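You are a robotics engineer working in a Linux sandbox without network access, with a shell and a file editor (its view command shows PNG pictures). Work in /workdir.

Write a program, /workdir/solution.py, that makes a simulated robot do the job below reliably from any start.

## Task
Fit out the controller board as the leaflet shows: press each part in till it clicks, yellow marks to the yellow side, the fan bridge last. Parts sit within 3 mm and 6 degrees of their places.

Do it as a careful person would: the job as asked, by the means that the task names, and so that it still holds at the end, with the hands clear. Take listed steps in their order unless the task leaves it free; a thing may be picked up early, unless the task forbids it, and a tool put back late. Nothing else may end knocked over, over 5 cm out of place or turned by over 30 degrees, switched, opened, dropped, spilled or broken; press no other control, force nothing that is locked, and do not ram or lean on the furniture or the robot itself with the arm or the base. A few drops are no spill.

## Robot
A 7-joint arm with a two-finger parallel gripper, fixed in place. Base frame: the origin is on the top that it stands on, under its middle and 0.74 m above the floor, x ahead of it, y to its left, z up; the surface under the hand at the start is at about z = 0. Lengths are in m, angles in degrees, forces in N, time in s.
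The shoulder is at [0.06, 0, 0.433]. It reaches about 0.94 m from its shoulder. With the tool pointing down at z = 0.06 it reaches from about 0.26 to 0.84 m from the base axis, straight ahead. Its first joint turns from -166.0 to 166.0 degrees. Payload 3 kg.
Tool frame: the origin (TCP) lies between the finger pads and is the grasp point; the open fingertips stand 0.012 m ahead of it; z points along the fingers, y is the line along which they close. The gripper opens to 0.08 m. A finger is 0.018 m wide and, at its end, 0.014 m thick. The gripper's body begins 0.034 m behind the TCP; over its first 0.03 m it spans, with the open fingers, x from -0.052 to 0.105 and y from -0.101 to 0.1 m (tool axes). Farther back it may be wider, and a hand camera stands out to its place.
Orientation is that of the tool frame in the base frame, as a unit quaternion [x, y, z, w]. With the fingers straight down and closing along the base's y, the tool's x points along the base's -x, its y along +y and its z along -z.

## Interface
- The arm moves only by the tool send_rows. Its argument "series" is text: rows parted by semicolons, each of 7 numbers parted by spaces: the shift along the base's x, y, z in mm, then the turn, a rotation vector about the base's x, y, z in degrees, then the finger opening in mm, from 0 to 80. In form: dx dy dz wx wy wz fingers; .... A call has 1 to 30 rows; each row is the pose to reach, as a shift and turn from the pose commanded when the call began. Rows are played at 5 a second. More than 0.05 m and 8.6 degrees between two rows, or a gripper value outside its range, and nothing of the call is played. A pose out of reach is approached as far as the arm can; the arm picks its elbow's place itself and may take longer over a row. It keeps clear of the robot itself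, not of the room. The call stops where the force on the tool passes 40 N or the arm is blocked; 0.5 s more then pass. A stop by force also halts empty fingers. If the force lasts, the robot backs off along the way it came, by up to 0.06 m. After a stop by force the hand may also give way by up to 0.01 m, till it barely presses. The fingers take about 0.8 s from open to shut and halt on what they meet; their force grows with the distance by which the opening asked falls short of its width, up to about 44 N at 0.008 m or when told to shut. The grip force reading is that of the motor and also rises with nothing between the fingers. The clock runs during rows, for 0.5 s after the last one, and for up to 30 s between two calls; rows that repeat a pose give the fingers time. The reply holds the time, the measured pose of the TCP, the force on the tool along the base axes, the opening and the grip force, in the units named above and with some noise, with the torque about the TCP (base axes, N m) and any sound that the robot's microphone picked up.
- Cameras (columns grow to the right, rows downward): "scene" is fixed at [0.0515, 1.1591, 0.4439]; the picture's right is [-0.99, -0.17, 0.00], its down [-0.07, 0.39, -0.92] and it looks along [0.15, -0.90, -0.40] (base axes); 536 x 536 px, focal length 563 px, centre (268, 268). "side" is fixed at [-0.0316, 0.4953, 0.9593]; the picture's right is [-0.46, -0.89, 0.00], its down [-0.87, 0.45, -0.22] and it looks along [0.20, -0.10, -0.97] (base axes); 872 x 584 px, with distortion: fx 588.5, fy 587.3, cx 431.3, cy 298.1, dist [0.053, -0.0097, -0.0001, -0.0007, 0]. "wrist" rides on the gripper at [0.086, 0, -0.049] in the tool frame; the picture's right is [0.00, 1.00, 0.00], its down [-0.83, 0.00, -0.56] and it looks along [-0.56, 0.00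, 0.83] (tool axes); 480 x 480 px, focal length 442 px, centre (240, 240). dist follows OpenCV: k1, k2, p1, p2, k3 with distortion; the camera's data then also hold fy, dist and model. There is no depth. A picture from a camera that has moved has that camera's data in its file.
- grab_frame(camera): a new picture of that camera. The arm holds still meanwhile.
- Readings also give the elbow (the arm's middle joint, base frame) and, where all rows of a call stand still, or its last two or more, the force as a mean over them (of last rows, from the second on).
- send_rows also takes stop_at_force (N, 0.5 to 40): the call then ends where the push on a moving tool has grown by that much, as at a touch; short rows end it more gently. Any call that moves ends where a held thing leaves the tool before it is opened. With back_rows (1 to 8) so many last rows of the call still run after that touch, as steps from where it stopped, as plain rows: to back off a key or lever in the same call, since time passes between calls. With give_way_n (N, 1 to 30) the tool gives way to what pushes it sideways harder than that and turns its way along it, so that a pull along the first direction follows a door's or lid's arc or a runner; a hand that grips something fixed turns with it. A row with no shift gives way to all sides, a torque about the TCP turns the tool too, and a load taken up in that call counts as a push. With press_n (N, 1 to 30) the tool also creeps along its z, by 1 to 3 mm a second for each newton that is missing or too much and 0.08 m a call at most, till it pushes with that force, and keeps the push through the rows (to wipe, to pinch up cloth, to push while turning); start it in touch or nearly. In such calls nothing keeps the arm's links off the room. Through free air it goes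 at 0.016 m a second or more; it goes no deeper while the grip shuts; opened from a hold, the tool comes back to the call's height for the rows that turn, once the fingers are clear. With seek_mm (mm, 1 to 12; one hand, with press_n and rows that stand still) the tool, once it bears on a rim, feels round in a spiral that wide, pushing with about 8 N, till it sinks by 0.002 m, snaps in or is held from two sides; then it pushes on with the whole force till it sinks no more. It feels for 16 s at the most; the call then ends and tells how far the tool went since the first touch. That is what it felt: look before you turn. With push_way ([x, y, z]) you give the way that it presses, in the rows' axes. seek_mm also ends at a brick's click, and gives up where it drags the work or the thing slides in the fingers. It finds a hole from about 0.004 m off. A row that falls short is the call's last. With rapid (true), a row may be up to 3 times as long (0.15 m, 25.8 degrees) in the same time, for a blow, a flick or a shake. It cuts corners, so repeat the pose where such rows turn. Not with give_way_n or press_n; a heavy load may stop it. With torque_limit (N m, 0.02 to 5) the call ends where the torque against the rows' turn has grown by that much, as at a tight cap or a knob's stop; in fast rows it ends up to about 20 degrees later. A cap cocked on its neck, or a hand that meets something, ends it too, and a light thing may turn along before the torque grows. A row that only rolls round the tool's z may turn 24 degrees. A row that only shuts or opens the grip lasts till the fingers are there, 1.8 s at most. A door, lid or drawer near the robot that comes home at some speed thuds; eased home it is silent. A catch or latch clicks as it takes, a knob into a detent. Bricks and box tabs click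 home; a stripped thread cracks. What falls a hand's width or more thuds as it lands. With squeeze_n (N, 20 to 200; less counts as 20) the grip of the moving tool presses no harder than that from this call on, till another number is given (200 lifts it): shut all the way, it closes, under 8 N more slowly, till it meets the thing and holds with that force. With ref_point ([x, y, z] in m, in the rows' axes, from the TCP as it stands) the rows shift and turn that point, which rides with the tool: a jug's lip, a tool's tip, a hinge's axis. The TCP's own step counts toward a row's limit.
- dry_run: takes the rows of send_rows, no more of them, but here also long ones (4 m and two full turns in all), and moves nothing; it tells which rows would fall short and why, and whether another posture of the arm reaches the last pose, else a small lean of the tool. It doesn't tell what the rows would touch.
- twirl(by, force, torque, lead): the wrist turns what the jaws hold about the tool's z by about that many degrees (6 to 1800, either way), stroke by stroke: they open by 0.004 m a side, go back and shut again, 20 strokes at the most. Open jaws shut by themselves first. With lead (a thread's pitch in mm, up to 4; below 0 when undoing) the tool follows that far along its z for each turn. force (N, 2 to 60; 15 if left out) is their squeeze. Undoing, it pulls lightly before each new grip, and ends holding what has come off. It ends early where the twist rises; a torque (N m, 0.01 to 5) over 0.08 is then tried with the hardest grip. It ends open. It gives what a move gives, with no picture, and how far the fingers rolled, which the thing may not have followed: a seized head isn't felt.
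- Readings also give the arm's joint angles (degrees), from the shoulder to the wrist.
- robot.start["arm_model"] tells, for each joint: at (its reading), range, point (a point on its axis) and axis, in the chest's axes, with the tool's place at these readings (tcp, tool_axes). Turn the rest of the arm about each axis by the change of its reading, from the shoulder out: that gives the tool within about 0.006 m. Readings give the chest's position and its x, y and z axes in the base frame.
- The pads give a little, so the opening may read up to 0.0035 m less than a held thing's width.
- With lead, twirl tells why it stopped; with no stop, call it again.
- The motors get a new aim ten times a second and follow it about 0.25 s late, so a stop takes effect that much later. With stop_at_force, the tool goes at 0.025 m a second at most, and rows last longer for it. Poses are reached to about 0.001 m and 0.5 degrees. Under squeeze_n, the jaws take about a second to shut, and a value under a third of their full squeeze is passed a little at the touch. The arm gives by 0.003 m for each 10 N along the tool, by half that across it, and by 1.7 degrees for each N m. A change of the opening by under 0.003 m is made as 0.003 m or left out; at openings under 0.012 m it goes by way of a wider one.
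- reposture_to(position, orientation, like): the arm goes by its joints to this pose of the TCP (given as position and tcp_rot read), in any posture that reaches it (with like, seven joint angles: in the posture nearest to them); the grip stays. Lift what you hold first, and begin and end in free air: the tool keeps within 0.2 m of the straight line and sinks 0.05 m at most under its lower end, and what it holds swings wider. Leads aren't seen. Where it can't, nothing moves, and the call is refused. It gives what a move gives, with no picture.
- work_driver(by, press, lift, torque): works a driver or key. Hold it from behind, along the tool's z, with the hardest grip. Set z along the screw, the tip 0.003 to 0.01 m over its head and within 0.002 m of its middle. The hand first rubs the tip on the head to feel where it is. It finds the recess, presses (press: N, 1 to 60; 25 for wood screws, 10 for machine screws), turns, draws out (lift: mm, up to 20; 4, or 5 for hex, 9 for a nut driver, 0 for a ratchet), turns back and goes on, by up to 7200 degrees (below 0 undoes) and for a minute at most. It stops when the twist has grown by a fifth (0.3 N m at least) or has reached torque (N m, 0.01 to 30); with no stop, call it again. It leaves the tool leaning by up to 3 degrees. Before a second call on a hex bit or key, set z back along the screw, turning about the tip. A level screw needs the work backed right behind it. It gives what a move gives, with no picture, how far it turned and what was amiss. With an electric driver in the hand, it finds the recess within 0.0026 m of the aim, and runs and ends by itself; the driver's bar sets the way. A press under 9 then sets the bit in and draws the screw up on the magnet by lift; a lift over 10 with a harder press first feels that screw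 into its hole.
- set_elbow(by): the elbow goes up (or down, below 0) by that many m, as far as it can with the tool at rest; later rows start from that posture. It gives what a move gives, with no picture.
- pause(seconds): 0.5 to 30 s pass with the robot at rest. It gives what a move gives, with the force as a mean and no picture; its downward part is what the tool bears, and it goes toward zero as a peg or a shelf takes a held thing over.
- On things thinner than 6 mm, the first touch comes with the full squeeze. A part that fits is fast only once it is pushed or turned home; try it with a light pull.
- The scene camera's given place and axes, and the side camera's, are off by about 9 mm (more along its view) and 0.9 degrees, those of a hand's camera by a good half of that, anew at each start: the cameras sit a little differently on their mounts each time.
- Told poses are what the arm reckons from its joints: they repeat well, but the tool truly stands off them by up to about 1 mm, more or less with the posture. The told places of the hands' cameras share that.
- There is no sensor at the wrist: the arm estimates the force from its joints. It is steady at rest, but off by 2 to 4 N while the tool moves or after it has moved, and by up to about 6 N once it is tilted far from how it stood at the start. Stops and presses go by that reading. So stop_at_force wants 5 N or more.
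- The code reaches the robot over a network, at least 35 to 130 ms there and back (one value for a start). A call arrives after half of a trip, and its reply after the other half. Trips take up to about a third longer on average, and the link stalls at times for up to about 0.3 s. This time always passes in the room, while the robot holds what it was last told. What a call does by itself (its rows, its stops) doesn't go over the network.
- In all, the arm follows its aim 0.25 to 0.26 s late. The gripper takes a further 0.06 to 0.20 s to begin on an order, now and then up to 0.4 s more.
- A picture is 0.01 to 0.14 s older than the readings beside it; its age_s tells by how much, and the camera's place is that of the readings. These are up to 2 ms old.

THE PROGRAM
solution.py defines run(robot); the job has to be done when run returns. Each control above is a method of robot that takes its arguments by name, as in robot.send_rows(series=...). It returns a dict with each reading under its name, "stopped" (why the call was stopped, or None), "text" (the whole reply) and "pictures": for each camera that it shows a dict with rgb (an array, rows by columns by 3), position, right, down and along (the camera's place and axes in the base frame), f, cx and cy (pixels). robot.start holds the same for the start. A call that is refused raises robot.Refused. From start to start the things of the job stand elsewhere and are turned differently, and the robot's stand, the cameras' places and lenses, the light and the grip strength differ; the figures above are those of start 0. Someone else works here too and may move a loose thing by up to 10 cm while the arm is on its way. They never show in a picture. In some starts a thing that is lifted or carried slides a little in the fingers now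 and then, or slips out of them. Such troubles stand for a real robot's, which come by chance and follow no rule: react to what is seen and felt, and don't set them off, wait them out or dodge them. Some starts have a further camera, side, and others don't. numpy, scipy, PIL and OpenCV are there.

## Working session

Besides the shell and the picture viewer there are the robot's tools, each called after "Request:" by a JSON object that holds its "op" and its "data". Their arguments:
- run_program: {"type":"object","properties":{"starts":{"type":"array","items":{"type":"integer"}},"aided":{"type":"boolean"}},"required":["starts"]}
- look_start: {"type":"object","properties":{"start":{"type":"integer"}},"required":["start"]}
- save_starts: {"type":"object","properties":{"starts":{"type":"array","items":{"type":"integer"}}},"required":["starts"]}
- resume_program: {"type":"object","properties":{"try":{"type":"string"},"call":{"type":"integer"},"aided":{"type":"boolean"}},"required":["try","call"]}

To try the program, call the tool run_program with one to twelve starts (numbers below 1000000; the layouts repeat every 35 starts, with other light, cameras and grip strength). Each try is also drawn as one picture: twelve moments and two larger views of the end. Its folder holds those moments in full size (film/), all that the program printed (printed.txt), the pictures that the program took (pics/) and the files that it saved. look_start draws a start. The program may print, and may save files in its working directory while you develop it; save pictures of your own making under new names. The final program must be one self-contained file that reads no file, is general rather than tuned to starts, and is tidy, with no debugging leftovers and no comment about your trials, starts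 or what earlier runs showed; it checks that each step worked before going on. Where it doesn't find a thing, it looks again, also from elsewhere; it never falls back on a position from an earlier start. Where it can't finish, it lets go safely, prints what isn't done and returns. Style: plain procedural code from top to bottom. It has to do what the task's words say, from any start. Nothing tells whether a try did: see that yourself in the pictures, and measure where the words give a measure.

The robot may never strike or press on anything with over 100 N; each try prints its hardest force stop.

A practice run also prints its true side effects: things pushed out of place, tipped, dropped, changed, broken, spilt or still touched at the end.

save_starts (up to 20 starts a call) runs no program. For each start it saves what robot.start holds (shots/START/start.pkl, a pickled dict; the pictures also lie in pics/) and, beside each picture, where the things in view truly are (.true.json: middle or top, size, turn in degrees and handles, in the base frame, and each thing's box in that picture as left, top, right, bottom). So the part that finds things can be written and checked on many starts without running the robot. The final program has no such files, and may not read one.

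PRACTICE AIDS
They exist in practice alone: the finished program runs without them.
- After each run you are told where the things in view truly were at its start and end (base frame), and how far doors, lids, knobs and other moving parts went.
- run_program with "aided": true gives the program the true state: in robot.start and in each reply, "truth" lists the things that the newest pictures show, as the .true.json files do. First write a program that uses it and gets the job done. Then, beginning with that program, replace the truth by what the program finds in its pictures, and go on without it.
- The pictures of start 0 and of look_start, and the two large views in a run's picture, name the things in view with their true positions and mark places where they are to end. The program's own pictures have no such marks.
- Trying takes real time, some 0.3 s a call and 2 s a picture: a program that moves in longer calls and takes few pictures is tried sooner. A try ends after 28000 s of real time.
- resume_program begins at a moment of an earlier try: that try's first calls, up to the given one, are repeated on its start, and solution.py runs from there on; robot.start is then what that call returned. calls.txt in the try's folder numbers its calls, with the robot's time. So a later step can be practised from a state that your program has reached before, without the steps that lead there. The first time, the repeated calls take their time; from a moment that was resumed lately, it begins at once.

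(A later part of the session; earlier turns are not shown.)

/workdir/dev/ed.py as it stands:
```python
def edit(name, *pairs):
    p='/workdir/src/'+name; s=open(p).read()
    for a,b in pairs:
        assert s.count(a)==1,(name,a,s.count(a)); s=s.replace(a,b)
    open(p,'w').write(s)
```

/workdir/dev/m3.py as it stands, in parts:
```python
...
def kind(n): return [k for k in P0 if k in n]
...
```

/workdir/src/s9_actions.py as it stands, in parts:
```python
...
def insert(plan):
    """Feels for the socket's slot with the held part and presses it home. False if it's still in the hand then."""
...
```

```bash
cd /workdir; sed -n 1,275p src/s8_plans.py
```

```text
# ------------------------------------------------------------------------------------------------------------- planning

def grips_on(kind, limits, axis, cost):
    """Tool poses in the part's frame that hold a box of it along one axis, each with a cost."""
    low, high = np.reshape(limits, (3, 2)).T
    closing, down = np.eye(3)[axis], np.array([0, 1, 0] if axis == 2 else [0, 0, -1])
    width, size = (high - low)[axis], (high - low) * (1 - closing)
    middle = pose(np.array([np.cross(closing, down), closing, down]).T, (low + high) / 2)
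    turns = (middle @ spin(z=[0, 180])[:, None] @ spin(y=np.arange(-180, 180, 3))).reshape(-1, 4, 4)
    face = (low + high) / 2 + size * (np.arange(100)[:, None] * [0.819173, 0.671044, 0.5497] % 1 - 0.5)
    across, _, along = np.moveaxis(apply(invert(turns), face), 2, 0)
    depth, side = grid(np.arange(3, 20, 1.1), np.linspace(-1, 1, 9))
    x, z = side * (across.max(1, keepdims=True) + 2), along.min(1, keepdims=True) + depth - 12
    covered = (abs(across[:, None] - x[..., None]) < 9) & (abs(along[:, None] - z[..., None] - 2.5) < 9.5)
    area = covered.mean(2) * np.prod(size + closing)
    which, spot = np.nonzero(area > 12)
    poses = turns[which] @ shift(x[which, spot], 0, z[which, spot])
    free = clearance(poses, hand(width + 3), solids(kind.body + kind.pins), 2) > 1.3
    cost = cost + 40 / np.sqrt(area[which, spot]) + 0.05 * abs(x[which, spot])
    if axis == 2 and kind.pins[0][3] > 5:  # a pad that misses one of two rows of pins rolls the part over
        cost += 8 * abs(covered[which, spot] @ face[:, 1]) / covered[which, spot].sum(1)
    return Record(width=width, axis=axis, turns=turns, which=which[free], poses=poses[free], cost=cost[free])


def grips(kind):
    """The grips on each pair of a kind's faces, worked out when they are first needed."""
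    if kind.grips is None:
        whole = np.c_[kind.corners.min(0), kind.corners.max(0)]
        if kind.radius > 50:
            faces = [(kind.body[0], 0, 0), (kind.body[0], 1, 2), ((30, 45, -9, 9, 9, 13), 1, 4),
                     ((-45, -30, -9, 9, 9, 13), 1, 4)]
        else:
            faces = [(limits, axis, axis + index) for index, limits in enumerate(kind.body) for axis in (0, 1)]
            faces.append((kind.body[0][:4] + tuple(whole[2]), 2, 7))
        kind.grips = [grips_on(kind, *face) for face in faces]
    return kind.grips


def cost_of_room(tools, opening, blocks):
    """A cost that grows as the hand comes close to things, and is infinite where it would touch them."""
    tips, body = clearance(tools, fingers(opening), blocks, 2), np.zeros(len(tools))
    body[tips > 0.3] = clearance(tools[tips > 0.3], HAND_BODY, blocks, 8)
    return np.where(body > 2, 1.2 * (2 - tips) + 0.6 * (8 - body) + 0.02 * (180 - tilt_of(tools)), np.inf)


def cost_of_reach(tools):
    """A cost that grows with awkward postures and near the robot's own body, and is infinite out of reach."""
    able, joints = reachable(tools)
    spare = np.minimum(joints - world.arm.range[:, 0], world.arm.range[:, 1] - joints)
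    cost = 0.06 * np.maximum(0, abs(joints[:, 2]) - 10) + 0.15 * np.maximum(0, 14 - spare).sum(1)
    return np.where(able, cost + 0.15 * (30 - clearance(tools, HAND_BODY, STAND, 30)), np.inf)


def lowest(frames, body):
    """The height of the lowest corner of a body in each frame."""
    return (frames[..., 2, :3] @ box_corners(body).reshape(-1, 3).T).min(-1) + frames[..., 2, 3]


def hover(tools):
    """The pose from which the tool comes in, and where the camera sees what the fingers are about to take."""
    return shift(z=22) @ tools @ shift(z=-22)


def picks(part, skews=(0,)):
    """The grips that can be taken where the part lies, in groups of the same width and opening. Where the faces lean,
    the hand may also lean less than they do. Grips that are skewed against the faces aren't firm."""
    blocks, groups, middle = obstacles(part), [], pose(position=middle_of(part))
    outline = apply(invert(middle) @ part.pose, part.kind.corners)
    for grip in grips(part.kind):
        closing = part.pose[:3, grip.axis]
        slope = np.degrees(np.arcsin(np.clip(closing[2], -1, 1)))
        hinge = np.cross(closing, [0, 0, -1]) * np.sign(slope) / max(np.hypot(*closing[:2]), 1e-6)
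        eases = sorted({0, min(abs(slope), 25) * (abs(slope) > 6)}) if abs(slope) < 55 else []
        for ease, skew in zip(*grid(eases, skews)):
            turned = spin(z=skew) @ pose(turn(ease * hinge))
            frame = middle @ turned @ invert(middle) @ part.pose
            width = 2 * abs(outline @ frame[:3, grip.axis]).max() if skew else grip.width
            reach = np.full(len(grip.turns), np.inf)
            steep = (tilt_of(frame @ grip.turns) > 112) & (width < 65)
            tools = frame @ grip.turns[steep] @ shift(z=-8)
            reach[steep] = np.maximum(cost_of_reach(tools), cost_of_reach(hover(tools)))
            index = np.nonzero(reach[grip.which] < np.inf)[0]
            index = index[lowest(frame @ grip.poses[index], hand(width)) > 0]
            for spare, extra in ((10, 0), (5, 3)):
                opening = max(13, width + spare + 0.25 * ease)
                cost = cost_of_room(frame @ grip.poses[index], opening, blocks) + extra + 0.15 * (ease + abs(skew))
                free = index[cost < np.inf]
                groups.append(Record(width=width, opening=opening, frame=frame, poses=grip.poses[free], firm=not skew,
                                     cost=cost[cost < np.inf] + grip.cost[free] + reach[grip.which[free]]))
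                index = index[cost == np.inf]
    return [group for group in groups if len(group.poses)]


def kit_places(part, next_tools, away_from):
    """Free places on the kit, turned every way, from which the hand can take the part again in the given ways. A long
    part that is in the way may also go on the table in front of the kit."""
    size, blocks = part.kind.radius, obstacles(part)
    x, y, heading = grid(np.arange(-282, 283, 12), np.arange(-86, 107, 12), np.arange(0, 360, 15))
    places = world.board @ shift(x, y, KIT_TOP) @ spin(z=heading)
    if away_from is not None:
        if size > 50:
            in_front = shift(np.arange(-180, 181, 20), -135)[:, None] @ spin(z=[90, 270])
            places = np.concatenate([places, world.board @ in_front.reshape(-1, 4, 4)])
        places = places[length(places[:, :3, 3] - away_from) > 110 + min(size, 30)]
    plot = solids([(-24, 24, -size - 4, size + 4, 2, 30) if size > 50 else (-17, 17, -17, 17, 2, 30)])
    places = places[clearance(places, plot, blocks, 1) > 0]
    corners = abs(apply(invert(world.board) @ places, box_corners(plot)[0] * 0.7) - (0, 10, 0)).max(1)
    margin = np.minimum(300 - corners[:, 0], 110 - corners[:, 1]) * (places[:, 2, 3] > world.board[2, 3] + KIT_TOP / 2)
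    some = RANDOM.permutation(np.nonzero(margin > -3)[0])[:2500]
    places = places[some]
    cost = 0.004 * length(places[:, :3, 3] - middle_of(part)) + 0.15 * np.maximum(0, 10 - margin[some])
    for tool in next_tools:
        cost = cost + cost_of_room(places @ tool, 52 if size > 50 else 38, blocks)
    places, cost = places[cost < np.inf], cost[cost < np.inf]
    cost = cost + cost_of_reach(places @ next_tools[0])
    return places[cost < np.inf], cost[cost < np.inf]


def slot_places(part):
    """Free places in the long slots of the drivers' holders from which the hand can take the part by its faces."""
    slots = [shift(x, y + row, HOLDER_TOP) for name, x, y in HOLDERS if 'driver' in name for row in SOCKETS[name][5]]
    places, blocks = (world.board @ np.array(slots)[:, None] @ spin(z=[0, 180])).reshape(-1, 4, 4), obstacles(part)
    places = places[clearance(shift(z=2) @ places, solids(part.kind.body), blocks, 1) > 0]
    tools = places @ shift(z=16) @ tool_pose(0, 0)
    cost = np.min([cost_of_room(tools @ spin(z=way), 15, blocks) + cost_of_reach(tools @ spin(z=way))
                   for way in (0, 180)], 0)
    return places[cost < np.inf], cost[cost < np.inf]


def set_down(kind, turns):
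    """The turned poses moved so that the part's middle is over the origin and its lowest corner is at zero."""
    middles = apply(turns, kind.middle)
    return shift(-middles[:, 0], -middles[:, 1], -apply(turns, kind.corners)[..., 2].min(1)) @ turns


def goals(part, seat, away_from):
    """What can be done with a part, the most useful first: to seat it, to stand it in the slot of an empty holder or on
    its pins, or to lay it down. Gives the purpose, places with their costs, and the part's poses at a place."""
    kind, tilt = part.kind, tilt_of(part.pose)
    if seat and (kind.slim or tilt < 40):
        places = world.board @ shift(*seat) @ spin(z=[0] if kind.keyed else [0, 180])
        yield 'seat', places, np.zeros(len(places)), np.eye(4)[None]
    if seat and kind.flat:
        yield ('slot', *slot_places(part), np.eye(4)[None])
    if kind.tipping:
        lean, way = grid(np.linspace(-1, 1, 5) * kind.tipping, (0, 90))
        yield ('stand', *kit_places(part, shift(z=26) @ tool_pose(np.array([0, 90]), 0), away_from),
               set_down(kind, spin(y=lean) @ spin(z=way)))
    tilts = tilt_of(kind.rests).round()
    for rest in sorted(set(tilts[(tilts > 0) & (tilts < max(tilt + 20, 110))] // 30)):
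        turns = set_down(kind, kind.rests[tilts // 30 == rest])
        height = max(16.5, apply(turns[0], kind.middle)[2] + 6)
        again = shift(z=height) @ tool_pose(0, min(54, tilt_of(turns[0])))
        yield ('lay', *kit_places(part, again[None], away_from), turns)


def released(width):
    """The opening that frees a thing of this width."""
    return max(13, width + 5)


def alike(first, second, angle=10, distance=15):
    return (angle_between(first, second) < angle) & (length((first - second)[..., :3, 3]) < distance)


def count_alike(poses, others):
    return sum((alike(poses, other) for other in others), np.zeros(len(poses)))


def cost_of_failures(tools):
    """A cost for tool poses like those that have failed; after three failures it's infinite."""
    count = count_alike(tools, world.failures)
    return np.where(count < 3, 5 * count, np.inf)


def overhang(kind, poses):
    """How far to the side of its pins each grip holds a part. A push there tends to fold it over between the pads."""
    pins = abs(box_corners(solids(kind.pins))).max((0, 1))
    return length(np.maximum(abs(apply(poses, (0, 0, 6))) - pins, 0)[:, :2])


def pairings(part, group, purpose, places, place_cost, turns):
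    """The best ways to take the part by a grip of the group and bring it to a place."""
    grip, way = grid(np.arange(len(group.poses)), np.arange(len(turns)))
    tools, seating = turns[way] @ group.poses[grip], purpose in ('seat', 'slot')
    tips, body = lowest(tools, fingers(group.width)), lowest(tools, HAND_BODY)
    cost = (group.cost + cost_of_failures(group.frame @ group.poses))[grip]
    if seating:
        cost += 0.12 * (180 - tilt_of(tools)) + 5 * np.maximum(0, tools[:, 2, 0] - 0.3)
        cost += 0.4 * overhang(part.kind, group.poses)[grip]
        fit = np.full(len(tools), group.firm and not (purpose == 'seat' and part.kind.flat and group.width > 8))
    else:
        cost += 0.3 * np.maximum(0, 6 - body) + 1.2 * np.maximum(0, 2 - tips)
        same_side = turns[way, 2, :3] @ part.pose[2, :3] > 0.9
        repeated = 8 * len(world.laid) * same_side + 5 * count_alike(group.poses, world.laid)[grip]
        cost += 0.3 * tilt_of(turns[way]) if purpose == 'stand' else repeated
        fit = (tips > 0.3) & (body > -9) & (group.firm | same_side)
    fit &= tilt_of(tools) > 115
    pair, place = grid(np.nonzero(fit)[0][np.argsort(cost[fit])][:6000 if seating else 250], np.arange(len(places)))
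    some = RANDOM.permutation(len(pair))[:6000]
    pair, place = pair[some], place[some]
    ends = places[place] @ tools[pair]
    total = cost[pair] + place_cost[place] + cost_of_failures(ends)
    total += cost_of_room(ends, released(group.width), obstacles(part))
    some = np.argsort(total)[:min(400, (total < np.inf).sum())]
    total[some] += cost_of_reach(hover(ends[some]))
    return [Record(part=part, purpose=purpose, cost=total[i], width=group.width, opening=group.opening, firm=group.firm,
                   pick=group.frame @ group.poses[grip[pair[i]]], grip=group.poses[grip[pair[i]]], place=ends[i],
                   goal=places[place[i]] @ turns[way[pair[i]]]) for i in some if total[i] < np.inf]


def passable(tool, width, opening, blocks):
    """Whether the hand gets from this pose to its hover pose when open, and straight up when shut."""
    ways = straight(tool, hover(tool), 12), shift(z=[0, 9, 18]) @ tool
    gaps = [clearance(way, hand(apart), blocks, 2).min() for way, apart in zip(ways, (opening, width))]
    return min(gaps) > 0 and reachable(np.concatenate(ways))[0].all()


def best_plan(part, groups, seat, away_from=None):
    """The best move that brings the part nearer to its seat, or away from a point. None if there is none."""
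    blocks = obstacles(part)
    for goal in goals(part, seat, away_from) if groups else []:
        barred = []
        for plan in sorted((plan for group in groups for plan in pairings(part, group, *goal)), key=lambda p: p.cost):
            ends = [(plan.place, released(plan.width))] + [(plan.pick, plan.opening)] * (not world.held)
            like_barred = any(alike(tool, np.reshape(barred, (-1, 4, 4)), 4, 3).any() for tool, _ in ends)
            if len(barred) < 80 and not like_barred:
                blocked = [tool for tool, opening in ends if not passable(tool, plan.width, opening, blocks)]
                if not blocked:
                    return plan
                barred += blocked
    return None


def plan_for(part, seat, away_from=None):
    """A move for a part that lies loose, with a firm grip if possible. None if it can't be lifted."""
    gaps = clearance(shift(z=[0, 9, 18]) @ part.pose, solids(part.kind.body), obstacles(part), 1)
    if gaps[1:].min() < min(gaps[0], 0) - 1.5:
        return None
    return (best_plan(part, picks(part), seat, away_from)
            or best_plan(part, picks(part, np.r_[-49:0:7, 7:50:7]), seat, away_from))


def slide_plan(part):
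    """For a part that can't be gripped: a pose of the shut hand on its top, and a shift that takes it from there to a
    place where the fingers have more room. None if there is none."""
    blocks, corners = obstacles(part), apply(part.pose, part.kind.corners)
    top, foot = corners[corners[:, 2] > corners[:, 2].max() - 1.5], shift(*middle_of(part)[:2], corners[:, 2].min())
    x, y, heading = grid(np.arange(-12, 13, 4), np.arange(-18, 19, 6), np.arange(0, 360, 15))
    tools = pose(position=top.mean(0)) @ tool_pose(heading, 0) @ shift(x, y, -12)
    cost = cost_of_room(tools, 0, blocks) + cost_of_reach(tools) + 0.3 * np.hypot(x, y)
    tools = tools[np.argsort(cost)[:min(20, (cost < np.inf).sum())]]
    distance, way = grid((20, 32, 45), np.radians(np.arange(0, 360, 15)))
    slides = shift(distance * np.cos(way), distance * np.sin(way))
    slides = slides[clearance(slides @ foot, solids([(-1, 1, -1, 1, -5, -3)]), blocks, 1) < 0]
    tries, opening = foot @ shift(z=14) @ tool_pose(np.arange(0, 360, 15), 0), min(2 * part.kind.radius + 8, 55)
    room = np.array([(cost_of_room(slide @ tries, opening, blocks) < np.inf).sum() for slide in slides])
    for slide in slides[np.argsort(-room, kind='stable')]:
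        steps = straight(np.eye(4), slide, 3)
        gaps = clearance(shift(z=2) @ np.r_[[np.eye(4)], steps] @ part.pose, solids(part.kind.body), blocks, 1)
        for tool in tools if gaps.min() > min(gaps[0], 0) - 0.5 else []:
            if cost_of_room(steps @ tool, 0, blocks).max() < np.inf and reachable(steps @ tool)[0].all():
                return Record(part=part, tool=tool, slide=slide)
    return None


def loose_parts_near(part, frame, reach):
    """The other loose parts that would be within reach of this one if it had this pose, the nearest first."""
    gaps = {other: clearance(frame[None], solids(part.kind.body), part_solids(other), reach)[0]
            for other in others_than(part) if not other.seated and (other.sure or other.merit > 20)}
    return sorted((other for other in gaps if gaps[other] < reach), key=gaps.get)
```

```bash
cd /workdir; cat src/s9_actions.py; cat dev/t52.py
```

```text
# --------------------------------------------------------------------------------------------------- handling the parts

def go_exactly(target):
    for _ in range(3):
        if not move(target, 12) or alike(target, tool_now(), 0.2, 0.35):
            break


def lower(depth, force, step=1.0):
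    """Goes straight down by that depth or till the force has grown by that much. True if something was felt."""
    move(shift(z=-depth) @ tool_now(), step, stop_at_force=force)
    note('    lower %.1f' % depth, 'z %.2f' % tool_now()[2, 3], bool(world.reply['stopped'])) #D
    return bool(world.reply['stopped'])


def holding():
    return opening_now() > 2


def still_there(part, either_way):
    """Checks in a new picture that the part lies as expected, and corrects its place across the line of sight. Unless
    it may lie either way round, its yellow mark is checked too."""
    view, middle = among(take_picture(), others_than(part)), middle_of(part)
    sight = middle - camera_of(view)[:3, 3]
    pivot = pose(frame_along(sight / length(sight)), middle)
    x, y = grid(np.arange(-5, 5.1, 0.5), np.arange(-5, 5.1, 0.5))
    turned, swing = part.pose @ spin(z=[0] if either_way else [0, 180]), min(1, 30 / part.kind.radius)
    spread = [1, 1, 0.2, swing, swing, 2 * swing]
    frame, quality = track(part, view, turned, np.c_[x, y] @ pivot[:3, :2].T, pivot, spread)
    moved = apply(frame, part.kind.middle) - middle
    note('  check moved', moved.round(1), angle_between(frame, part.pose).round(), *TRACKED) #D
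    keep([view], Record(kind=part.kind, pose=frame), 'check') #D
    if quality < 0.08 or length(moved) > (4.5 if quality > 0.15 else 3) or angle_between(frame, part.pose) > 12:
        return False
    part.pose = pose(position=moved) @ part.pose
    return True


def draw_up():
    """Lifts the gripped part a little. Where its pins are wedged, keeps up a light pull till they slide out. False if
    they don't."""
    top = shift(z=18) @ tool_now()
    for _ in range(10):
        move(top, 2, stop_at_force=8)
        if not (world.reply['stopped'] and holding()):
            return True
        move(shift(z=4.5) @ tool_now())
        world.reply = world.robot.pause(seconds=12)
        note('! wedged', (tool_now() - top)[2, 3].round(1), world.reply['ft_force']) #D
    return False


def pick_up(plan):
    """Takes the part by the planned grip and lifts it a little. False if it isn't in the hand then."""
    part, offset = plan.part, invert(plan.part.pose) @ plan.pick
    if not travel(hover(plan.pick), plan.opening):
        return False
    either_way = plan.purpose != 'seat' or not part.kind.keyed
    if not still_there(part, either_way) and cost_of_failures(plan.pick[None])[0] == 0:
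        return False
    target = part.pose @ offset
    room = lowest(target, fingers(plan.opening)) - apply(part.pose, part.kind.corners)[:, 2].min()
    if move(shift(z=2) @ target, 8, stop_at_force=12):
        go_exactly(shift(z=-0.7 * (room < 1.5)) @ target)
        part.in_hand = pose(position=(invert(tool_now()) @ target)[:3, 3] * [1, 0, 1]) @ invert(plan.grip)
        width = set_fingers(0)
        note('  grip %.1f of %.1f' % (width, plan.width), 'room %.1f' % room, 'off', (tool_now() - target)[:3, 3].round(1)) #D
        plan.firm &= abs(width + 0.8 - plan.width) < 2.5
        if holding() and (plan.firm or plan.purpose not in ('seat', 'slot')) and draw_up():
            world.held = part
            return True
        set_fingers(max(plan.opening, width + 5))
    note('! no grip', (tool_now() - target)[:3, 3].round(1)) #D
    move(hover(target), 10)
    return False


def look_in_hand():
    """Measures in a new picture how the part sits between the fingers, and gives the picture."""
    part, picture = world.held, take_picture()
    view, pads = among(picture, []), invert(part.in_hand) @ shift(z=8)
    part.pose = picture.tool @ part.in_hand
    spread = [0.3, 0.4, 0.3, 0.5, 1, 0.5]
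    frame, quality = fit_edges(part.kind.model, [view], part.pose, spread, [4, 3, 2, 1.5, 1], pads)
    d = invert(pads) @ invert(part.pose) @ frame @ pads; note('  in hand', d[:3, 3].round(1), turn_vector(d).round(1), 'q %.2f' % quality) #D
    keep([view], Record(kind=part.kind, pose=frame), 'hand') #D
    if quality > 0.1:
        part.pose, part.in_hand = frame, invert(picture.tool) @ frame
    return picture


def seen_goal(picture, goal):
    """A place on the board, corrected so that the board round it agrees with the picture."""
    view = among(picture, world.parts, slice(0))
    guess, pivot = slide_onto_edges(BOARD, view, world.board, 10), invert(world.board) @ goal
    frame, quality = fit_edges(BOARD, [view], guess, [2, 2, 1.5, 0.3, 0.3, 0.4], [5, 3, 2, 1.5, 1], pivot)
    d = invert(goal) @ frame @ pivot; note('  board', d[:3, 3].round(1), turn_vector(d).round(1), 'q %.2f' % quality) #D
    keep([view], Record(kind=Record(model=BOARD, middle=pivot[:3, 3], radius=25, name='board'), pose=frame), 'board') #D
    return frame @ pivot if quality > 0.12 else goal


def let_go():
    part = world.held
    part.pose, part.sure, world.held = tool_now() @ part.in_hand, False, None
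    set_fingers(released(opening_now() + 0.8))
    away = hover(tool_now())
    if not move(away, 10):
        move(away, 10, stop_at_force=15)


def put_down(plan):
    """Lowers the part till it touches, and leaves it there. False if the hand has no room for that."""
    if plan.purpose == 'stand':
        look_in_hand()
    if plan.purpose != 'back' and not fits(plan):
        return False
    if move(shift(z=5) @ plan.goal @ invert(world.held.in_hand), 4, stop_at_force=10):
        lower(11, 6, 0.7)
    let_go()
    return True


def dip_in(plan):
    """Dips the held part here and there across a holder's slot till it sinks in, and leaves it there. False if it
    doesn't sink in."""
    part, depth = world.held, -world.held.kind.corners[:, 2].min()
    look_in_hand()
    for aside in np.array([1, -0.4, 2.4, -1.8, 3.8]) * np.copysign(1, part.in_hand[2, 1]):
        if not fits(plan):
            break
        go_exactly(shift(z=depth + 2.5) @ plan.goal @ shift(y=aside) @ invert(part.in_hand))
        lower(depth + 2, 6, 0.7)
        note('  dipped at %.1f to %.1f' % (aside, height_over(plan.goal))) #D
        if height_over(plan.goal) < depth / 2:
            let_go()
            return True
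        move(shift(z=depth + 3.5 - height_over(plan.goal)) @ tool_now())
    return False


def press_on(part, spot):
    """Presses with the shut fingertips on a spot of a part that is in its slot. Gives how far the spot then stands
    above its seated height: infinite if the part isn't felt there, and None if the hand can't get there."""
    depth = -part.kind.corners[:, 2].min()
    tools = pose(position=apply(part.pose, spot)) @ tool_pose(np.arange(0, 360, 15), 0) @ shift(z=-12)
    cost = cost_of_room(tools, 0, obstacles(part)) + cost_of_reach(tools) + 0.02 * angle_between(tools, tool_now())
    tool, height = tools[cost.argmin()], np.inf
    if cost.min() == np.inf or not travel(shift(z=depth + 20) @ tool, 0):
        note('! no press') #D
        return None
    go_exactly(shift(z=depth + 3) @ tool)
    if lower(depth + 7, 6, 1.5) and -2 < (tool_now() - tool)[2, 3] < depth + 1.5:
        note('  touch at %.1f' % (tool_now() - tool)[2, 3]) #D
        lower(depth + 16, 34, 1.5)
        height = (tool_now() - tool)[2, 3]
    note('  pressed to %.1f' % (tool_now() - tool)[2, 3], 'clicks', world.clicks) #D
    move(shift(z=depth + 20) @ tool, 15)
    return height


def press_home(part):
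    """Presses a part till it has clicked and is down. Where the hand can't get at it, the click has to do."""
    spots = [(-85, 0, 13), (85, 0, 13)] if part.kind.radius > 50 else [(0, 0, part.kind.corners[:, 2].max())]
    for _ in range(3):
        heights = [press_on(part, spot) for spot in spots]
        if np.inf in heights:
            return False
        if world.clicks > 0 and None not in heights and max(heights) < 4:
            return True
    return world.clicks > 0 and None in heights


def height_over(goal):
    return (tool_now() @ world.held.in_hand - goal)[2, 3]


def insert(plan):
    """Feels for the socket's slot with the held part and presses it home. False if it's still in the hand then."""
    part, depth = world.held, -world.held.kind.corners[:, 2].min()
    for twist in (0, 1, -1):
        go_exactly(shift(z=depth + 4) @ plan.goal @ invert(part.in_hand))
        if not holding():
            break
        goal, world.clicks = seen_goal(look_in_hand(), plan.goal), 0
        if not fits(plan):
            break
        go_exactly(shift(z=depth + 1.5) @ goal @ spin(z=twist * 50 / part.kind.radius) @ invert(part.in_hand))
        send(rows_text(tool_now(), np.array([tool_now()] * 10), 0), press_n=30, seek_mm=2.5, push_way=[0, 0, -1])
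        note('  sought to', (invert(goal) @ tool_now() @ part.in_hand)[:3, 3].round(1), 'of', depth, 'clicks', world.clicks, 'width %.1f' % opening_now()) #D
        folded = length((tool_now() @ part.in_hand - goal)[:2, 3]) > 7
        if holding() and (world.clicks > 0 or height_over(goal) < depth - 1.5 and not folded):
            let_go()
            part.pose = goal
            part.sure = part.seated = press_home(part)
            return True
        move(shift(z=max(4, depth + 4 - height_over(goal))) @ tool_now())
        if folded:
            break
    return False


def fits(plan):
    """Whether the part is still held, and the hand has room at the planned place as the part sits in it now."""
    tools = (plan.goal @ invert(world.held.in_hand))[None]
    room = clearance(tools, hand(opening_now()), obstacles(world.held), 2)[0]
    return holding() and room > -1.5 and reachable(tools)[0][0]


def carry_out(plan, seat):
    """Brings the part to the planned place. If that fails, finds another for the grip as it is, or puts it back."""
    part, back = plan.part, Record(purpose='back', goal=plan.part.pose, firm=False)
    note('plan', part.kind.name, describe(plan), 't=%.0f' % world.reply['time_s']) #D
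    if not pick_up(plan):
        world.failures.append(plan.pick)
    for attempt in range(4):
        if not world.held:
            break
        arrived = holding() and travel(shift(z=18) @ plan.goal @ invert(part.in_hand))
        deliver = {'seat': insert, 'slot': dip_in}.get(plan.purpose, put_down)
        if holding() and (arrived or plan is back) and deliver(plan):
            break
        if holding():
            world.failures.append(plan.place)
            grip = Record(width=opening_now(), opening=0, frame=tool_now() @ part.in_hand, firm=True,
                          poses=invert(part.in_hand)[None], cost=np.zeros(1))
            plan = attempt < 2 and best_plan(part, [grip], None if plan.purpose == 'seat' else seat) or back
            note('! replan', 'back' if plan is back else describe(plan)) #D
        else:
            note('! dropped') #D
            part.pose, world.held = pose(position=[*tool_now()[:2, 3], KIT_TOP]), None
    if not part.seated:
        find_again(part)


def slide_free(part):
    """Sets the shut fingertips lightly on a part that can't be gripped and slides it to a more open place."""
    plan = slide_plan(part)
    note('! slide', part.kind.name, where(part.pose), plan and where(plan.slide @ part.pose)) #D
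    if plan and travel(shift(z=25) @ plan.tool, 0):
        go_exactly(shift(z=25) @ plan.tool)
        if lower(29, 6, 1.5):
            move(shift(z=-1.5) @ tool_now())
            move(plan.slide @ tool_now(), 3, stop_at_force=20)
            part.pose, part.sure = plan.slide @ part.pose, False
        move(shift(z=25) @ tool_now(), 10)
    find_again(part)


def clear_away(other, place):
    """Looks closely at a loose part that is in the way or, if that's done, takes it away from a place. False if it
    can't be taken away."""
    if not other.sure:
        inspect(other)
        return True
    plan = plan_for(other, None, place)
    if plan:
        carry_out(plan, None)
    return bool(plan)


def fit(name, seat):
    """Brings a part of this kind into its seat, in as many moves as it takes."""
    world.failures, world.laid, seated = [], [], world.board @ shift(*seat)
    for _ in range(16):
        part = find(name)
        if not part:
            return False
        plan = plan_for(part, seat)
        hindered = plan and plan.purpose != 'seat' and tilt_of(part.pose) < 5
        others = loose_parts_near(part, seated, 70 if hindered else 8)
        if others:
            note('! by the seat:', others[0].kind.name, where(others[0].pose), others[0].sure) #D
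            if not clear_away(others[0], seated[:3, 3]):
                slide_free(others[0])
        elif plan:
            carry_out(plan, seat)
            world.laid = world.laid + [plan.grip] if plan.purpose == 'lay' else []
            if part.seated:
                return True
        else:
            other = in_the_way_of(part, seat)
            note('! no plan for', name, where(part.pose), 'in the way', other and other.kind.name) #D
            if not (other and clear_away(other, middle_of(part))):
                slide_free(part)
    return False


def explore():
    """Finds the board, what stands round it, and the loose parts. False if the board isn't found."""
    pictures = learn_scene() or learn_scene()
    if not pictures:
        return False
    learn_white(pictures)
    foot = find_leaflet(pictures)
    world.leaflet = world.board @ shift(y=240) if foot is None else foot
    if foot is not None:
        world.furniture[1] = leaflet_solids(foot @ shift(y=-3), 215)
    world.furniture.append(cloth_solids(pictures))
    dump(pictures) #D
    survey(pictures)
    return True


def withdraw():
    """Sets down what may still be held, and takes the open hand up and clear."""
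    if world.held:
        lower(tool_now()[2, 3], 6, 2)
        let_go()
    move(shift(z=max(0, 200 - tool_now()[2, 3])) @ tool_now(), stop_at_force=15)
    set_fingers(80)


def run(robot):
    connect(robot)
    prepare_kinds()
    undone = list(STEPS)
    try:
        if explore():
            while undone and fit(undone[0][0], undone[0][1:]):
                undone.pop(0)
    except robot.Refused as refusal:
        print(f'The robot refused a move: {refusal}')
    withdraw()
    print('Not fitted: ' + ', '.join(step[0] for step in undone) if undone else 'All parts are fitted.')
from lib import *
kinds()
exec(open('t13.py').read().split('\n',2)[2].split('run,i,names')[0])
run,i,name=sys.argv[1],int(sys.argv[2]),sys.argv[3]; restore(run,i); world.held=None; world.failures=[]
part=[p for p in world.parts if p.kind.name==name and p.this][0]; seat=[s[1:] for s in STEPS if s[0]==name][0]
def info(pl):
    if not pl: return None
    lim=part.kind.body[0][:4]+(-6,16); yy,xx=grid(np.linspace(-5.2,5.4,30),np.linspace(-7,7,30)); a,_,l=apply(invert(pl.grip),np.c_[xx,yy,yy*0]).T; c=(abs(a)<9)&(abs(l-2.5)<9.5)
    ends=[]
    for y in (-6.35,6.35):
        a,_,l=apply(invert(pl.grip),[(x,y,0) for x in (np.arange(8)-3.5)*2.54]).T; ends.append(int(((abs(a)<9)&(abs(l-2.5)<9.5)).sum()))
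    return describe(pl)+' cy %.1f pins %s'%(yy[c].mean(),ends)
print(run,where(part.pose),info(plan_for(part,seat)))
if len(sys.argv)>4:
    part.kind.grips=part.kind.grips[:-1]
    print(' without end grips',info(plan_for(part,seat)))
    s=slide_plan(part); print(' slide',s and (where(s.tool),where(s.slide@part.pose)))
```

```bash
cd /workdir; ls; ls tries | tail -30; grep -l "w22" tries/*/printed.txt | head -30; grep -h "w22" tries/*/printed.txt | head -30; cat dev/t13.py; nproc
```

```text
__pycache__
all.txt
dev
log.txt
lst.py
pics
runs
shots
solution.py
src
src_v1
src_v2
src_v3
src_v4
src_v5
src_v6
src_v7
start0
stats_.py
from lib import *
kinds()
def describe(plan):
    B = invert(world.board); a, b = B @ plan.pick, B @ plan.place
    st = lambda T: (180 - tilt_of(T)) * np.sign(T[2, 0] + 1e-9)
    return '%s%s w%.0f o%.0f c%.1f pick %+.0f place %+.0f at %s' % (plan.purpose,'' if plan.firm else ' SKEW', plan.width, plan.opening, plan.cost, st(a), st(b), where(plan.goal))
run,i,names=sys.argv[1],int(sys.argv[2]),sys.argv[3:]; restore(run,i); world.held=None; world.failures=[]
print('leaflet',(invert(world.board)@world.leaflet)[:2,3],turn_vector(invert(world.board)@world.leaflet), 'cloth',len(world.furniture[2][0]))
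for part in list(world.parts):
    if (part.kind.name in names or not names and part.merit>100) and not part.seated:
        t=time.time(); seat=[s[1:] for s in STEPS if s[0]==part.kind.name][0]
        if not part.sure: settle(part)
        pl=plan_for(part,seat); print(part.kind.name,where(part.pose),'->',pl and describe(pl),'%.1fs'%(time.time()-t))
        if not pl:
            o=in_the_way_of(part,seat); print('   in the way',o and o.kind.name)
            if o: pl=plan_for(o,None,part); print('   ',pl and describe(pl),'%.1fs'%(time.time()-t))
2ls: cannot access 'tries': No such file or directory
grep: tries/*/printed.txt: No such file or directory
grep: tries/*/printed.txt: No such file or directory
```

```bash
cd /workdir; ls runs | tail -20; grep -n "w22" runs/*/printed.txt | cut -c1-200 | head -30; ls runs/035_start68 | head -20
```

```text
046_start306
047_start306
048_start306
049_start306
050_start306
051_start306
052_start306
053_start306
054_start312
054_start313
054_start314
054_start315
054_start316
054_start317
054_start318
054_start319
054_start320
054_start321
054_start322
054_start323
calls.txt
film
film.png
log.txt
pics
printed.txt
scene.pkl
solution.py
state000.pkl
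state001.pkl
state002.pkl
state003.pkl
state004.pkl
state005.pkl
state006.pkl
state007.pkl
state008.pkl
state009.pkl
state010.pkl
state011.pkl
```

```bash
cd /workdir; grep -n " w22 " runs/*/log.txt | cut -c1-220 | head -40; sed -n 1,60p runs/035_start68/log.txt | cut -c1-160 | head -5
```

```text
runs/025_start13/log.txt:34:plan blue driver lay w22 o36 c19.3 pick +36 place +39 at (-258.0 -81.2 22.9) tilt 105 t=166 [p23 t11]
runs/027_start11/log.txt:786:plan radio stand w22 o32 c12.7 pick +36 place +36 at (-186.0 34.0 18.0) tilt 0 t=2400 [p169 t194]
runs/027_start3/log.txt:18:plan blue driver lay w22 o38 c20.4 pick +19 place -20 at (-222.0 -81.1 20.7) tilt 103 t=81 [p11 t4]
runs/033_start10/log.txt:17:plan blue driver lay w22 o32 c15.2 pick -4 place +4 at (-138.0 -81.0 19.9) tilt 94 t=72 [p11 t2]
runs/034_start49/log.txt:15:plan blue driver lay w22 o32 c15.7 pick +13 place +13 at (243.5 89.7 19.9) tilt 94 t=79 [p11 t2]
runs/034_start53/log.txt:42:plan blue driver lay w22 o32 c15.9 pick -13 place -13 at (-234.0 -81.1 20.7) tilt 103 t=215 [p22 t14]
runs/034_start57/log.txt:15:plan blue driver lay w22 o32 c15.4 pick -7 place -7 at (241.2 92.7 19.9) tilt 94 t=78 [p11 t2]
runs/035_start48/log.txt:38:plan blue driver lay w22 o32 c19.3 pick -17 place -17 at (-258.0 -81.2 22.9) tilt 105 t=177 [p19 t13]
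runs/035_start60/log.txt:38:plan blue driver lay w22 o32 c16.9 pick +13 place +13 at (266.6 66.6 20.7) tilt 103 t=177 [p19 t11]
runs/035_start66/log.txt:15:plan blue driver lay w22 o32 c14.9 pick +5 place +5 at (277.2 92.7 19.9) tilt 94 t=78 [p11 t2]
runs/035_start66/log.txt:64:plan blue driver lay w22 o32 c17.1 pick +7 place +7 at (-174.0 -81.0 19.9) tilt 94 t=312 [p34 t21]
runs/035_start66/log.txt:86:plan blue driver lay w22 o32 c12.8 pick -12 place -12 at (-186.0 -81.2 22.9) tilt 105 t=449 [p45 t33]
runs/035_start68/log.txt:78:plan red driver lay w22 o32 c18.5 pick -22 place -22 at (-186.0 -81.1 20.7) tilt 103 t=345 [p30 t28]
runs/035_start78/log.txt:171:plan radio stand w22 o32 c8.2 pick -9 place -9 at (246.0 94.0 18.0) tilt 0 t=883 [p72 t73]
runs/038_start241/log.txt:17:plan blue driver lay w22 o32 c14.9 pick +4 place +4 at (277.2 92.7 19.9) tilt 94 t=76 [p11 t2]
runs/038_start241/log.txt:45:plan blue driver lay w22 o32 c15.9 pick +4 place +4 at (265.2 92.7 19.9) tilt 94 t=215 [p22 t16]
runs/038_start92/log.txt:17:plan blue driver lay w22 o32 c13.9 pick -7 place -7 at (-282.0 -81.0 19.9) tilt 94 t=76 [p11 t2]
runs/038_start99/log.txt:217:! replan stand w22 o0 c3.9 pick -27 place +59 at (246.0 58.5 19.5) tilt 4 [p83 t76]
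runs/038_start99/log.txt:219:! replan stand w22 o0 c4.6 pick -27 place +61 at (270.0 94.3 19.4) tilt 2 [p83 t76]
runs/040_start45/log.txt:16:plan blue driver lay w22 o32 c15.1 pick +4 place +4 at (-138.0 -81.0 19.9) tilt 94 t=69 [p11 t2]
runs/040_start73/log.txt:20:plan blue driver lay w22 o32 c19.4 pick -28 place +35 at (-258.0 -81.1 20.7) tilt 103 t=68 [p12 t13]
  holder q 0.12 
  rough fan bridge (-185.9 94.7 18.7) tilt 0 3413 
  rough plug (153.6 88.1 17.7) tilt 92 480 
  rough plug (182.9 30.1 19.4) tilt 93 450 
  rough red driver (-289.2 -69.9 19.5) tilt 108 309 
```

```bash
cd /workdir/dev; export OMP_NUM_THREADS=1 OPENBLAS_NUM_THREADS=1; head -20 lib.py; ls ../runs/035_start68/ | grep state | tail -3; grep -n "def dump\|state%" -A6 trace.py | head -40; sed -n 74,100p ../runs/035_start68/log.txt | cut -c1-170
```

```text
import glob,pickle,re,sys,time,os
for _f in sorted(glob.glob('/workdir/src/s*.py')): exec(compile(open(_f).read(),_f,'exec'))
from io_ import load,dataset
def note(*a): print(*a)
def keep(*a): pass
TRACKED=[0,0]
_rp=read_picture
def read_picture(shot,opening,position=None):
    axes=np.array([shot['right'],shot['down'],shot['along']]).T; keep_=world.reply
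    if position is None: position=(pose(axes,1000*np.array(shot['position']))@invert(CAMERA))[:3,3]/1000
    world.reply=dict(position=position,tcp_rot=[0,1,0,0],gripper_width=opening/1000); p=_rp(shot); world.reply=keep_; return p
def where(T): d=invert(world.board)@T; return '(%.1f %.1f %.1f) tilt %.0f'%(*d[:3,3],tilt_of(d))
import vis0
np.set_printoptions(precision=2,suppress=True,linewidth=200)
def truth(layout):
    blk=open('/workdir/all.txt').read().split('--- ')[1+layout%35].split('\n')[1:]; out=[]
    for l in blk:
        m=re.match(r'\s*(.*?) (\[.*?\]) (\[.*?\]) (\S+) (\S+) (\[.*?\])',l)
        if m: out.append(Record(name=m[1],p=1000*np.array(eval(m[2])),yaw=float(m[4]),tilt=float(m[5]),kind=([k for k in KINDS if all(w in m[1] for w in k.split())]+[None])[0]))
    return out
state100.pkl
state101.pkl
state102.pkl
27:def dump(pictures):
28-    import pickle
29-    pickle.dump(dict(error=world.camera_error, board=world.board, told=[p.told for p in pictures], white=world.white, leaflet=world.leaflet), open('scene.pkl', 'wb'))
30-SHOTS, TRUTH = [], []
31-def take_picture():
32-    import pickle, sys
33-    r = world.robot.grab_frame(camera='wrist'); picture = read_picture(r['pictures']['wrist']); TRUTH[:] = r.get('truth') or []
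--
39:    pickle.dump(st, open('state%03d.pkl' % len(SHOTS), 'wb')); SHOTS.append(0)
40-    return picture
41-_run = run
42-def run(robot):
43-    import time, traceback, pickle
44-    np.set_printoptions(precision=2, suppress=True, linewidth=200)
45-    try:
  touch at 0.5 
   > in row 11: the force on the tool changed by as much as was asked  [-2.  1.  2.] 
    lower 22.0 z 63.00 True 
  pressed to 0.5 clicks 1 
plan red driver lay w22 o32 c18.5 pick -22 place -22 at (-186.0 -81.1 20.7) tilt 103 t=345 [p30 t28]
  check moved [-0.1 -0.1 -0. ] 1.0 [429. 422. 371. 362. 321.] [0.27 0.28 0.24 0.26 0.24] [p31 t28]
  grip 21.3 of 22.0 room 1.3 off [ 0.2  0.4 -0.2] 
  refused it found no way there; nothing moved [ 81.  84.   3.  41.  22.  44. -32.] [  90.   71.   -0.   54.  -13.   73. -172.] [128. 812.  51.] [100. 705.  81.] 
   > in row 6: the held thing left the tool  [-1.  1. -3.] 
! dropped [p31 t29]
  seen red driver (-281.7 -75.2 21.2) tilt 103 merit 333.0 0.34  [p33 t29]
plan red driver lay w20 o30 c24.9 pick -32 place -32 at (-210.0 -81.1 20.7) tilt 103 t=370 [p33 t31]
  check moved [-0.3 -0.4 -0.9] 0.0 [287. 342. 238. 236. 154.] [0.29 0.33 0.27 0.27 0.23] [p34 t31]
  grip 19.3 of 20.2 room 10.0 off [-0.5 -0.9  0.6] 
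   > in row 13: the force on the tool changed by as much as was asked  [-1.  2. -0.] 
    lower 11.0 z 36.80 True 
  seen red driver (-209.3 -82.7 21.1) tilt 103 merit 295.0 0.31  [p36 t32]
plan red driver stand w14 o24 c14.7 pick -34 place +55 at (-233.4 45.0 19.4) tilt 14 t=414 [p36 t34]
  check moved [ 0.   1.4 -0.1] 0.0 [210. 352. 260. 176. 210.] [0.25 0.34 0.32 0.26 0.25] [p37 t34]
  grip 13.2 of 14.0 room -0.2 off [-0.7  0.2 -0.3] 
  refused it found no way there; nothing moved [104.  68. -13.  68. -28.  52. 116.] [ 82.  64.  -0.  76. -92.  40. -51.] [ 84. 730.  74.] [229. 750.  89.] 
  in hand [0.  0.6 0.1] [-0.3  0.7  0.2] q 0.34 [p38 t35]
   > in row 6: the force on the tool changed by as much as was asked  [0. 2. 3.] 
    lower 11.0 z 41.80 True 
  seen red driver (-232.1 42.5 18.5) tilt 0 merit 278.0 0.37  [p40 t36]
plan red driver seat w11 o21 c5.1 pick -0 place +0 at (60.0 32.0 34.6) tilt 0 t=456 [p40 t38]
  check moved [-0.1 -1.  -0.7] 1.0 [374. 484. 369. 374. 319.] [0.29 0.39 0.35 0.29 0.28] [p41 t38]
```

```bash
cd /workdir/dev; export OMP_NUM_THREADS=1 OPENBLAS_NUM_THREADS=1; sed 's#/workdir/src/#/workdir/src_v7/#' lib.py > lib7.py; sed 's/from lib import/from lib7 import/' t52.py > t53.py
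(for a in "035_start68 30 red" "025_start13 23 blue" "027_start3 11 blue" "033_start10 11 blue" "034_start53 22 blue" "035_start48 19 blue"; do set -- $a; timeout 100 python t53.py $1 $2 "$3 driver" 2>&1 | tail -1; done) > /tmp/a.txt &
(for a in  "035_start60 19 blue" "040_start73 12 blue" "038_start92 11 blue" "034_start49 11 blue" "035_start66 45 blue" "035_start66 34 blue"; do set -- $a; timeout 100 python t53.py $1 $2 "$3 driver" 2>&1 | tail -1; done) > /tmp/b.txt; wait; cat /tmp/a.txt /tmp/b.txt
for r in 025_start13:34 027_start3:18 034_start53:42 035_start48:38 035_start60:38 040_start73:20; do echo $r; sed -n "$((${r#*:}+1)),$((${r#*:}+6))p" ../runs/${r%:*}/log.txt | cut -c1-130; done
```

```text
IndexError: list index out of range
IndexError: list index out of range
IndexError: list index out of range
IndexError: list index out of range
IndexError: list index out of range
IndexError: list index out of range
IndexError: list index out of range
IndexError: list index out of range
IndexError: list index out of range
IndexError: list index out of range
IndexError: list index out of range
IndexError: list index out of range
025_start13:34
  check moved [0.9 0.6 0. ] 0.0 [203. 267. 219. 197. 214.] [0.13 0.16 0.15 0.13 0.16] [p24 t11]
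  grip 21.0 of 22.0 room 8.7 off [0.3 0.5 0.1] 
   > in row 4: the held thing left the tool  [1. 2. 0.] 
! dropped [p24 t12]
  seen red driver (-313.6 21.4 6.2) tilt 5 merit [251. 187. 126. 154.] [0.21 0.2  0.07 0.19]  [p26 t12]
  seen blue driver (-335.6 14.9 11.8) tilt 102 merit [197. 183. 119. 161.] [0.18 0.14 0.11 0.16]  [p26 t14]
027_start3:18
  check moved [-0.1  0.1  0. ] 1.0 [445. 428. 374. 299. 269.] [0.3  0.27 0.24 0.24 0.17] [p12 t4]
  grip 21.8 of 22.0 room 10.1 off [-0.2  0.4  0.4] 
   > in row 13: the force on the tool changed by as much as was asked  [-2. -0.  0.] 
    lower 11.0 z 33.20 True 
  seen blue driver (-218.8 -82.9 20.2) tilt 103 merit 256.0 0.38  [p14 t5]
plan blue driver stand w14 o24 c13.9 pick +58 place -38 at (258.2 94.6 18.8) tilt 7 t=128 [p14 t7]
034_start53:42
  check moved [ 0.1  0.4 -0.1] 0.0 [459. 460. 365. 360. 271.] [0.24 0.24 0.2  0.21 0.17] [p23 t14]
  grip 20.9 of 22.0 room 1.4 off [-0.5  0.7 -0.5] 
   > in row 13: the force on the tool changed by as much as was asked  [-2.  0.  0.] 
    lower 11.0 z 31.70 True 
  seen blue driver (-236.0 -80.9 20.8) tilt 103 merit 224.0 0.23  [p25 t15]
plan blue driver stand w14 o24 c12.5 pick +58 place -38 at (-186.0 58.6 18.8) tilt 7 t=254 [p25 t17]
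035_start48:38
  check moved [ 0.3  0.1 -0.1] 0.0 [379. 347. 323. 238. 245.] [0.47 0.43 0.43 0.32 0.38] [p20 t13]
  grip 20.9 of 22.0 room 3.6 off [ 0.1  0.3 -0. ] 
   > in row 14: the force on the tool changed by as much as was asked  [ 1. -0.  1.] 
    lower 11.0 z 36.30 True 
  seen blue driver (-259.0 -81.0 22.2) tilt 105 merit 283.0 0.29  [p22 t14]
plan blue driver stand w11 o21 c14.5 pick +57 place -34 at (-269.7 44.8 20.0) tilt 14 t=219 [p22 t16]
035_start60:38
  check moved [ 0.1 -0.3  0. ] 2.0 [525. 525. 426. 377. 353.] [0.39 0.39 0.32 0.32 0.29] [p20 t11]
  grip 20.9 of 22.0 room 1.8 off [ 0.2 -0.2  0.3] 
   > in row 10: the force on the tool changed by as much as was asked  [-0.  0.  2.] 
    lower 11.0 z 32.60 True 
  seen blue driver (266.0 66.2 20.9) tilt 103 merit 282.0 0.36  [p22 t12]
plan blue driver stand w14 o24 c13.7 pick -34 place +62 at (270.5 58.3 18.8) tilt 7 t=217 [p22 t14]
040_start73:20
  check moved [-0.2 -0.6  0. ] 1.0 [332. 395. 287. 297. 233.] [0.35 0.45 0.33 0.35 0.3 ] [p13 t13]
  grip 21.0 of 22.0 room 1.8 off [-0.5 -0.6 -0.4] 
   > in row 14: the force on the tool changed by as much as was asked  [-0.  3.  1.] 
    lower 11.0 z 33.40 True 
  seen blue driver (-258.6 -81.2 20.7) tilt 103 merit 202.0 0.34  [p15 t14]
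plan blue driver stand w14 o24 c13.7 pick +58 place -38 at (174.5 94.3 18.8) tilt 7 t=119 [p15 t16]
```

```bash
cd /workdir/dev; export OMP_NUM_THREADS=1 OPENBLAS_NUM_THREADS=1; grep -n "def restore" -A16 lib.py; sed -i "s/ and p.this\]\[0\]/]; part=max(part,key=lambda p:p.merit)/" t53.py t52.py
(for a in "035_start68 30 red" "025_start13 23 blue" "027_start3 11 blue" "033_start10 11 blue" "034_start53 22 blue" "035_start48 19 blue"; do set -- $a; timeout 100 python t53.py $1 $2 "$3 driver" 2>&1 | tail -1; done) > /tmp/a.txt &
(for a in  "035_start60 19 blue" "040_start73 12 blue" "038_start92 11 blue" "034_start49 11 blue" "035_start66 45 blue" "035_start66 34 blue"; do set -- $a; timeout 100 python t53.py $1 $2 "$3 driver" 2>&1 | tail -1; done) > /tmp/b.txt; wait; cat /tmp/a.txt /tmp/b.txt
```

```text
45:def restore(run,i):
46-    """State at picture i of a run; gives (picture, the part in question)."""
47-    import json
48-    setup(int(run.split('start')[1])); st=pickle.load(open(f'/workdir/runs/{run}/state{i:03d}.pkl','rb'))
49-    parts=st.pop('parts'); vars(world).update(st); world.laid=world.laid if isinstance(world.laid,list) else []; world.parts=[Record(**{**p,'kind':KINDS[p['kind']]}) for p in parts]
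50-    world.held=([p for p in world.parts if p.held]+[None])[0]
51-    return picture_of(run,i),([p for p in world.parts if p.this]+[world.held])[0]
52-def picture_of(run,i):
53-    import json
54-    st=pickle.load(open(f'/workdir/runs/{run}/state{i:03d}.pkl','rb'))
55-    f=sorted(glob.glob(f'/workdir/runs/{run}/pics/*_wrist.png'),key=lambda f:int(os.path.basename(f).split('_')[0]))[1+i]
56-    d=json.load(open(f[:-4]+'.json')); d['rgb']=cv2.imread(f)[...,::-1].copy()
57-    assert length(1000*np.array(d['position'])-st['told'][:3,3])<7
58-    return read_picture(d,1000*st['reply']['gripper_width'],st['reply']['position'] if int(run[:3])>23 else None)
59-def sheet(ims,c=7):
60-    ims=list(ims); c=min(c,len(ims)); ims+=[ims[0]*0]*(-len(ims)%c)
61-    cv2.imwrite('/workdir/pics/a.png',np.vstack([np.hstack(ims[i:i+c]) for i in range(0,len(ims),c)]))
035_start68 (-289.8 -69.0 21.2) tilt 103 lay w22 o32 c18.6 pick -22 place -22 at (-162.0 -81.1 20.7) tilt 103 cy 3.9 pins [0, 6]
025_start13 (-331.3 15.0 12.8) tilt 103 lay w22 o32 c16.4 pick -17 place -17 at (-258.0 -81.2 22.9) tilt 105 cy -0.1 pins [0, 3]
027_start3 (-158.3 -121.3 12.8) tilt 105 stand w15 o25 c26.9 pick -30 place +61 at (234.3 59.2 20.0) tilt 14 cy nan pins [1, 1]
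033_start10 (-135.6 -113.7 7.4) tilt 87 lay w22 o32 c15.2 pick -5 place +4 at (-138.0 -81.0 19.9) tilt 94 cy -1.0 pins [4, 0]
034_start53 (-60.0 32.3 34.9) tilt 0 seat w11 o21 c4.4 pick -0 place +0 at (-60.0 32.0 34.6) tilt 0 cy nan pins [0, 0]
035_start48 (-60.1 32.2 34.9) tilt 0 seat w11 o21 c4.4 pick +0 place +0 at (-60.0 32.0 34.6) tilt 0 cy nan pins [0, 0]
035_start60 (-59.7 31.7 34.6) tilt 0 seat w11 o21 c4.4 pick +0 place +0 at (-60.0 32.0 34.6) tilt 0 cy nan pins [0, 0]
040_start73 (-315.2 -10.0 12.4) tilt 67 stand w11 o21 c8.7 pick -20 place +51 at (-258.0 46.0 18.0) tilt 0 cy nan pins [0, 0]
038_start92 (-334.9 -20.1 6.9) tilt 88 lay w22 o32 c14.1 pick -6 place -13 at (-282.0 -81.0 19.9) tilt 94 cy -1.9 pins [7, 0]
034_start49 (-310.1 29.2 6.3) tilt 94 lay w22 o32 c16.6 pick +16 place +16 at (256.7 89.2 19.9) tilt 94 cy -2.2 pins [6, 0]
035_start66 (-60.6 32.2 35.0) tilt 0 seat w11 o21 c9.4 pick +21 place +21 at (-60.0 32.0 34.6) tilt 0 cy nan pins [0, 0]
035_start66 (-293.6 -113.0 6.1) tilt 92 lay w22 o32 c17.1 pick +2 place -5 at (138.0 -81.0 19.9) tilt 94 cy -1.5 pins [4, 0]
```

```bash
cd /workdir/dev; export OMP_NUM_THREADS=1 OPENBLAS_NUM_THREADS=1; python - <<'E'
import sys; sys.path.insert(0,'/workdir/dev')
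from ed import edit
edit('s8_plans.py',("""    cost = cost + 40 / np.sqrt(area[which, spot]) + 0.05 * abs(x[which, spot])
    if axis == 2 and kind.pins[0][3] > 5:  # a pad that misses one of two rows of pins rolls the part over
        cost += 8 * abs(covered[which, spot] @ face[:, 1]) / covered[which, spot].sum(1)
""","""    if axis == 2 and kind.pins[0][3] > 5:  # a pad that bears far to one side of two rows of pins can roll the part over
        free &= abs(covered[which, spot] @ face[:, 1]) < 2.5 * covered[which, spot].sum(1)
    cost = cost + 40 / np.sqrt(area[which, spot]) + 0.05 * abs(x[which, spot])
"""))
E
(timeout 200 python t52.py 035_start68 31 "red driver" 2>&1 | tail -1;  timeout 100 python t52.py 034_start49 11 "blue driver" | tail -1; timeout 100 python t52.py 025_start13 23 "blue driver" | tail -1) > /tmp/a.txt &
(for a in "038_start92 11 blue" "035_start66 34 blue" "033_start10 11 blue"; do set -- $a; timeout 100 python t52.py $1 $2 "$3 driver" 2>&1 | tail -1; done) > /tmp/b.txt; wait; cat /tmp/a.txt /tmp/b.txt
```

```text
035_start68 (-289.8 -69.0 21.2) tilt 103 lay w22 o35 c20.9 pick -15 place -20 at (-186.0 -81.1 20.7) tilt 103 cy 2.8 pins [0, 4]
034_start49 (-310.1 29.2 6.3) tilt 94 lay w22 o32 c16.6 pick +16 place +16 at (243.5 89.7 19.9) tilt 94 cy -2.2 pins [6, 0]
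025_start13 (-331.3 15.0 12.8) tilt 103 lay w22 o32 c16.4 pick -17 place -17 at (-258.0 -81.2 22.9) tilt 105 cy -0.1 pins [0, 3]
038_start92 (-334.9 -20.1 6.9) tilt 88 lay w22 o32 c14.1 pick -6 place -13 at (-282.0 -81.0 19.9) tilt 94 cy -1.9 pins [7, 0]
035_start66 (-293.6 -113.0 6.1) tilt 92 lay w22 o32 c17.1 pick +2 place -5 at (138.0 -81.0 19.9) tilt 94 cy -1.5 pins [4, 0]
033_start10 (-135.6 -113.7 7.4) tilt 87 lay w22 o32 c15.1 pick +5 place +4 at (-138.0 -81.0 19.9) tilt 94 cy -1.0 pins [4, 0]
```

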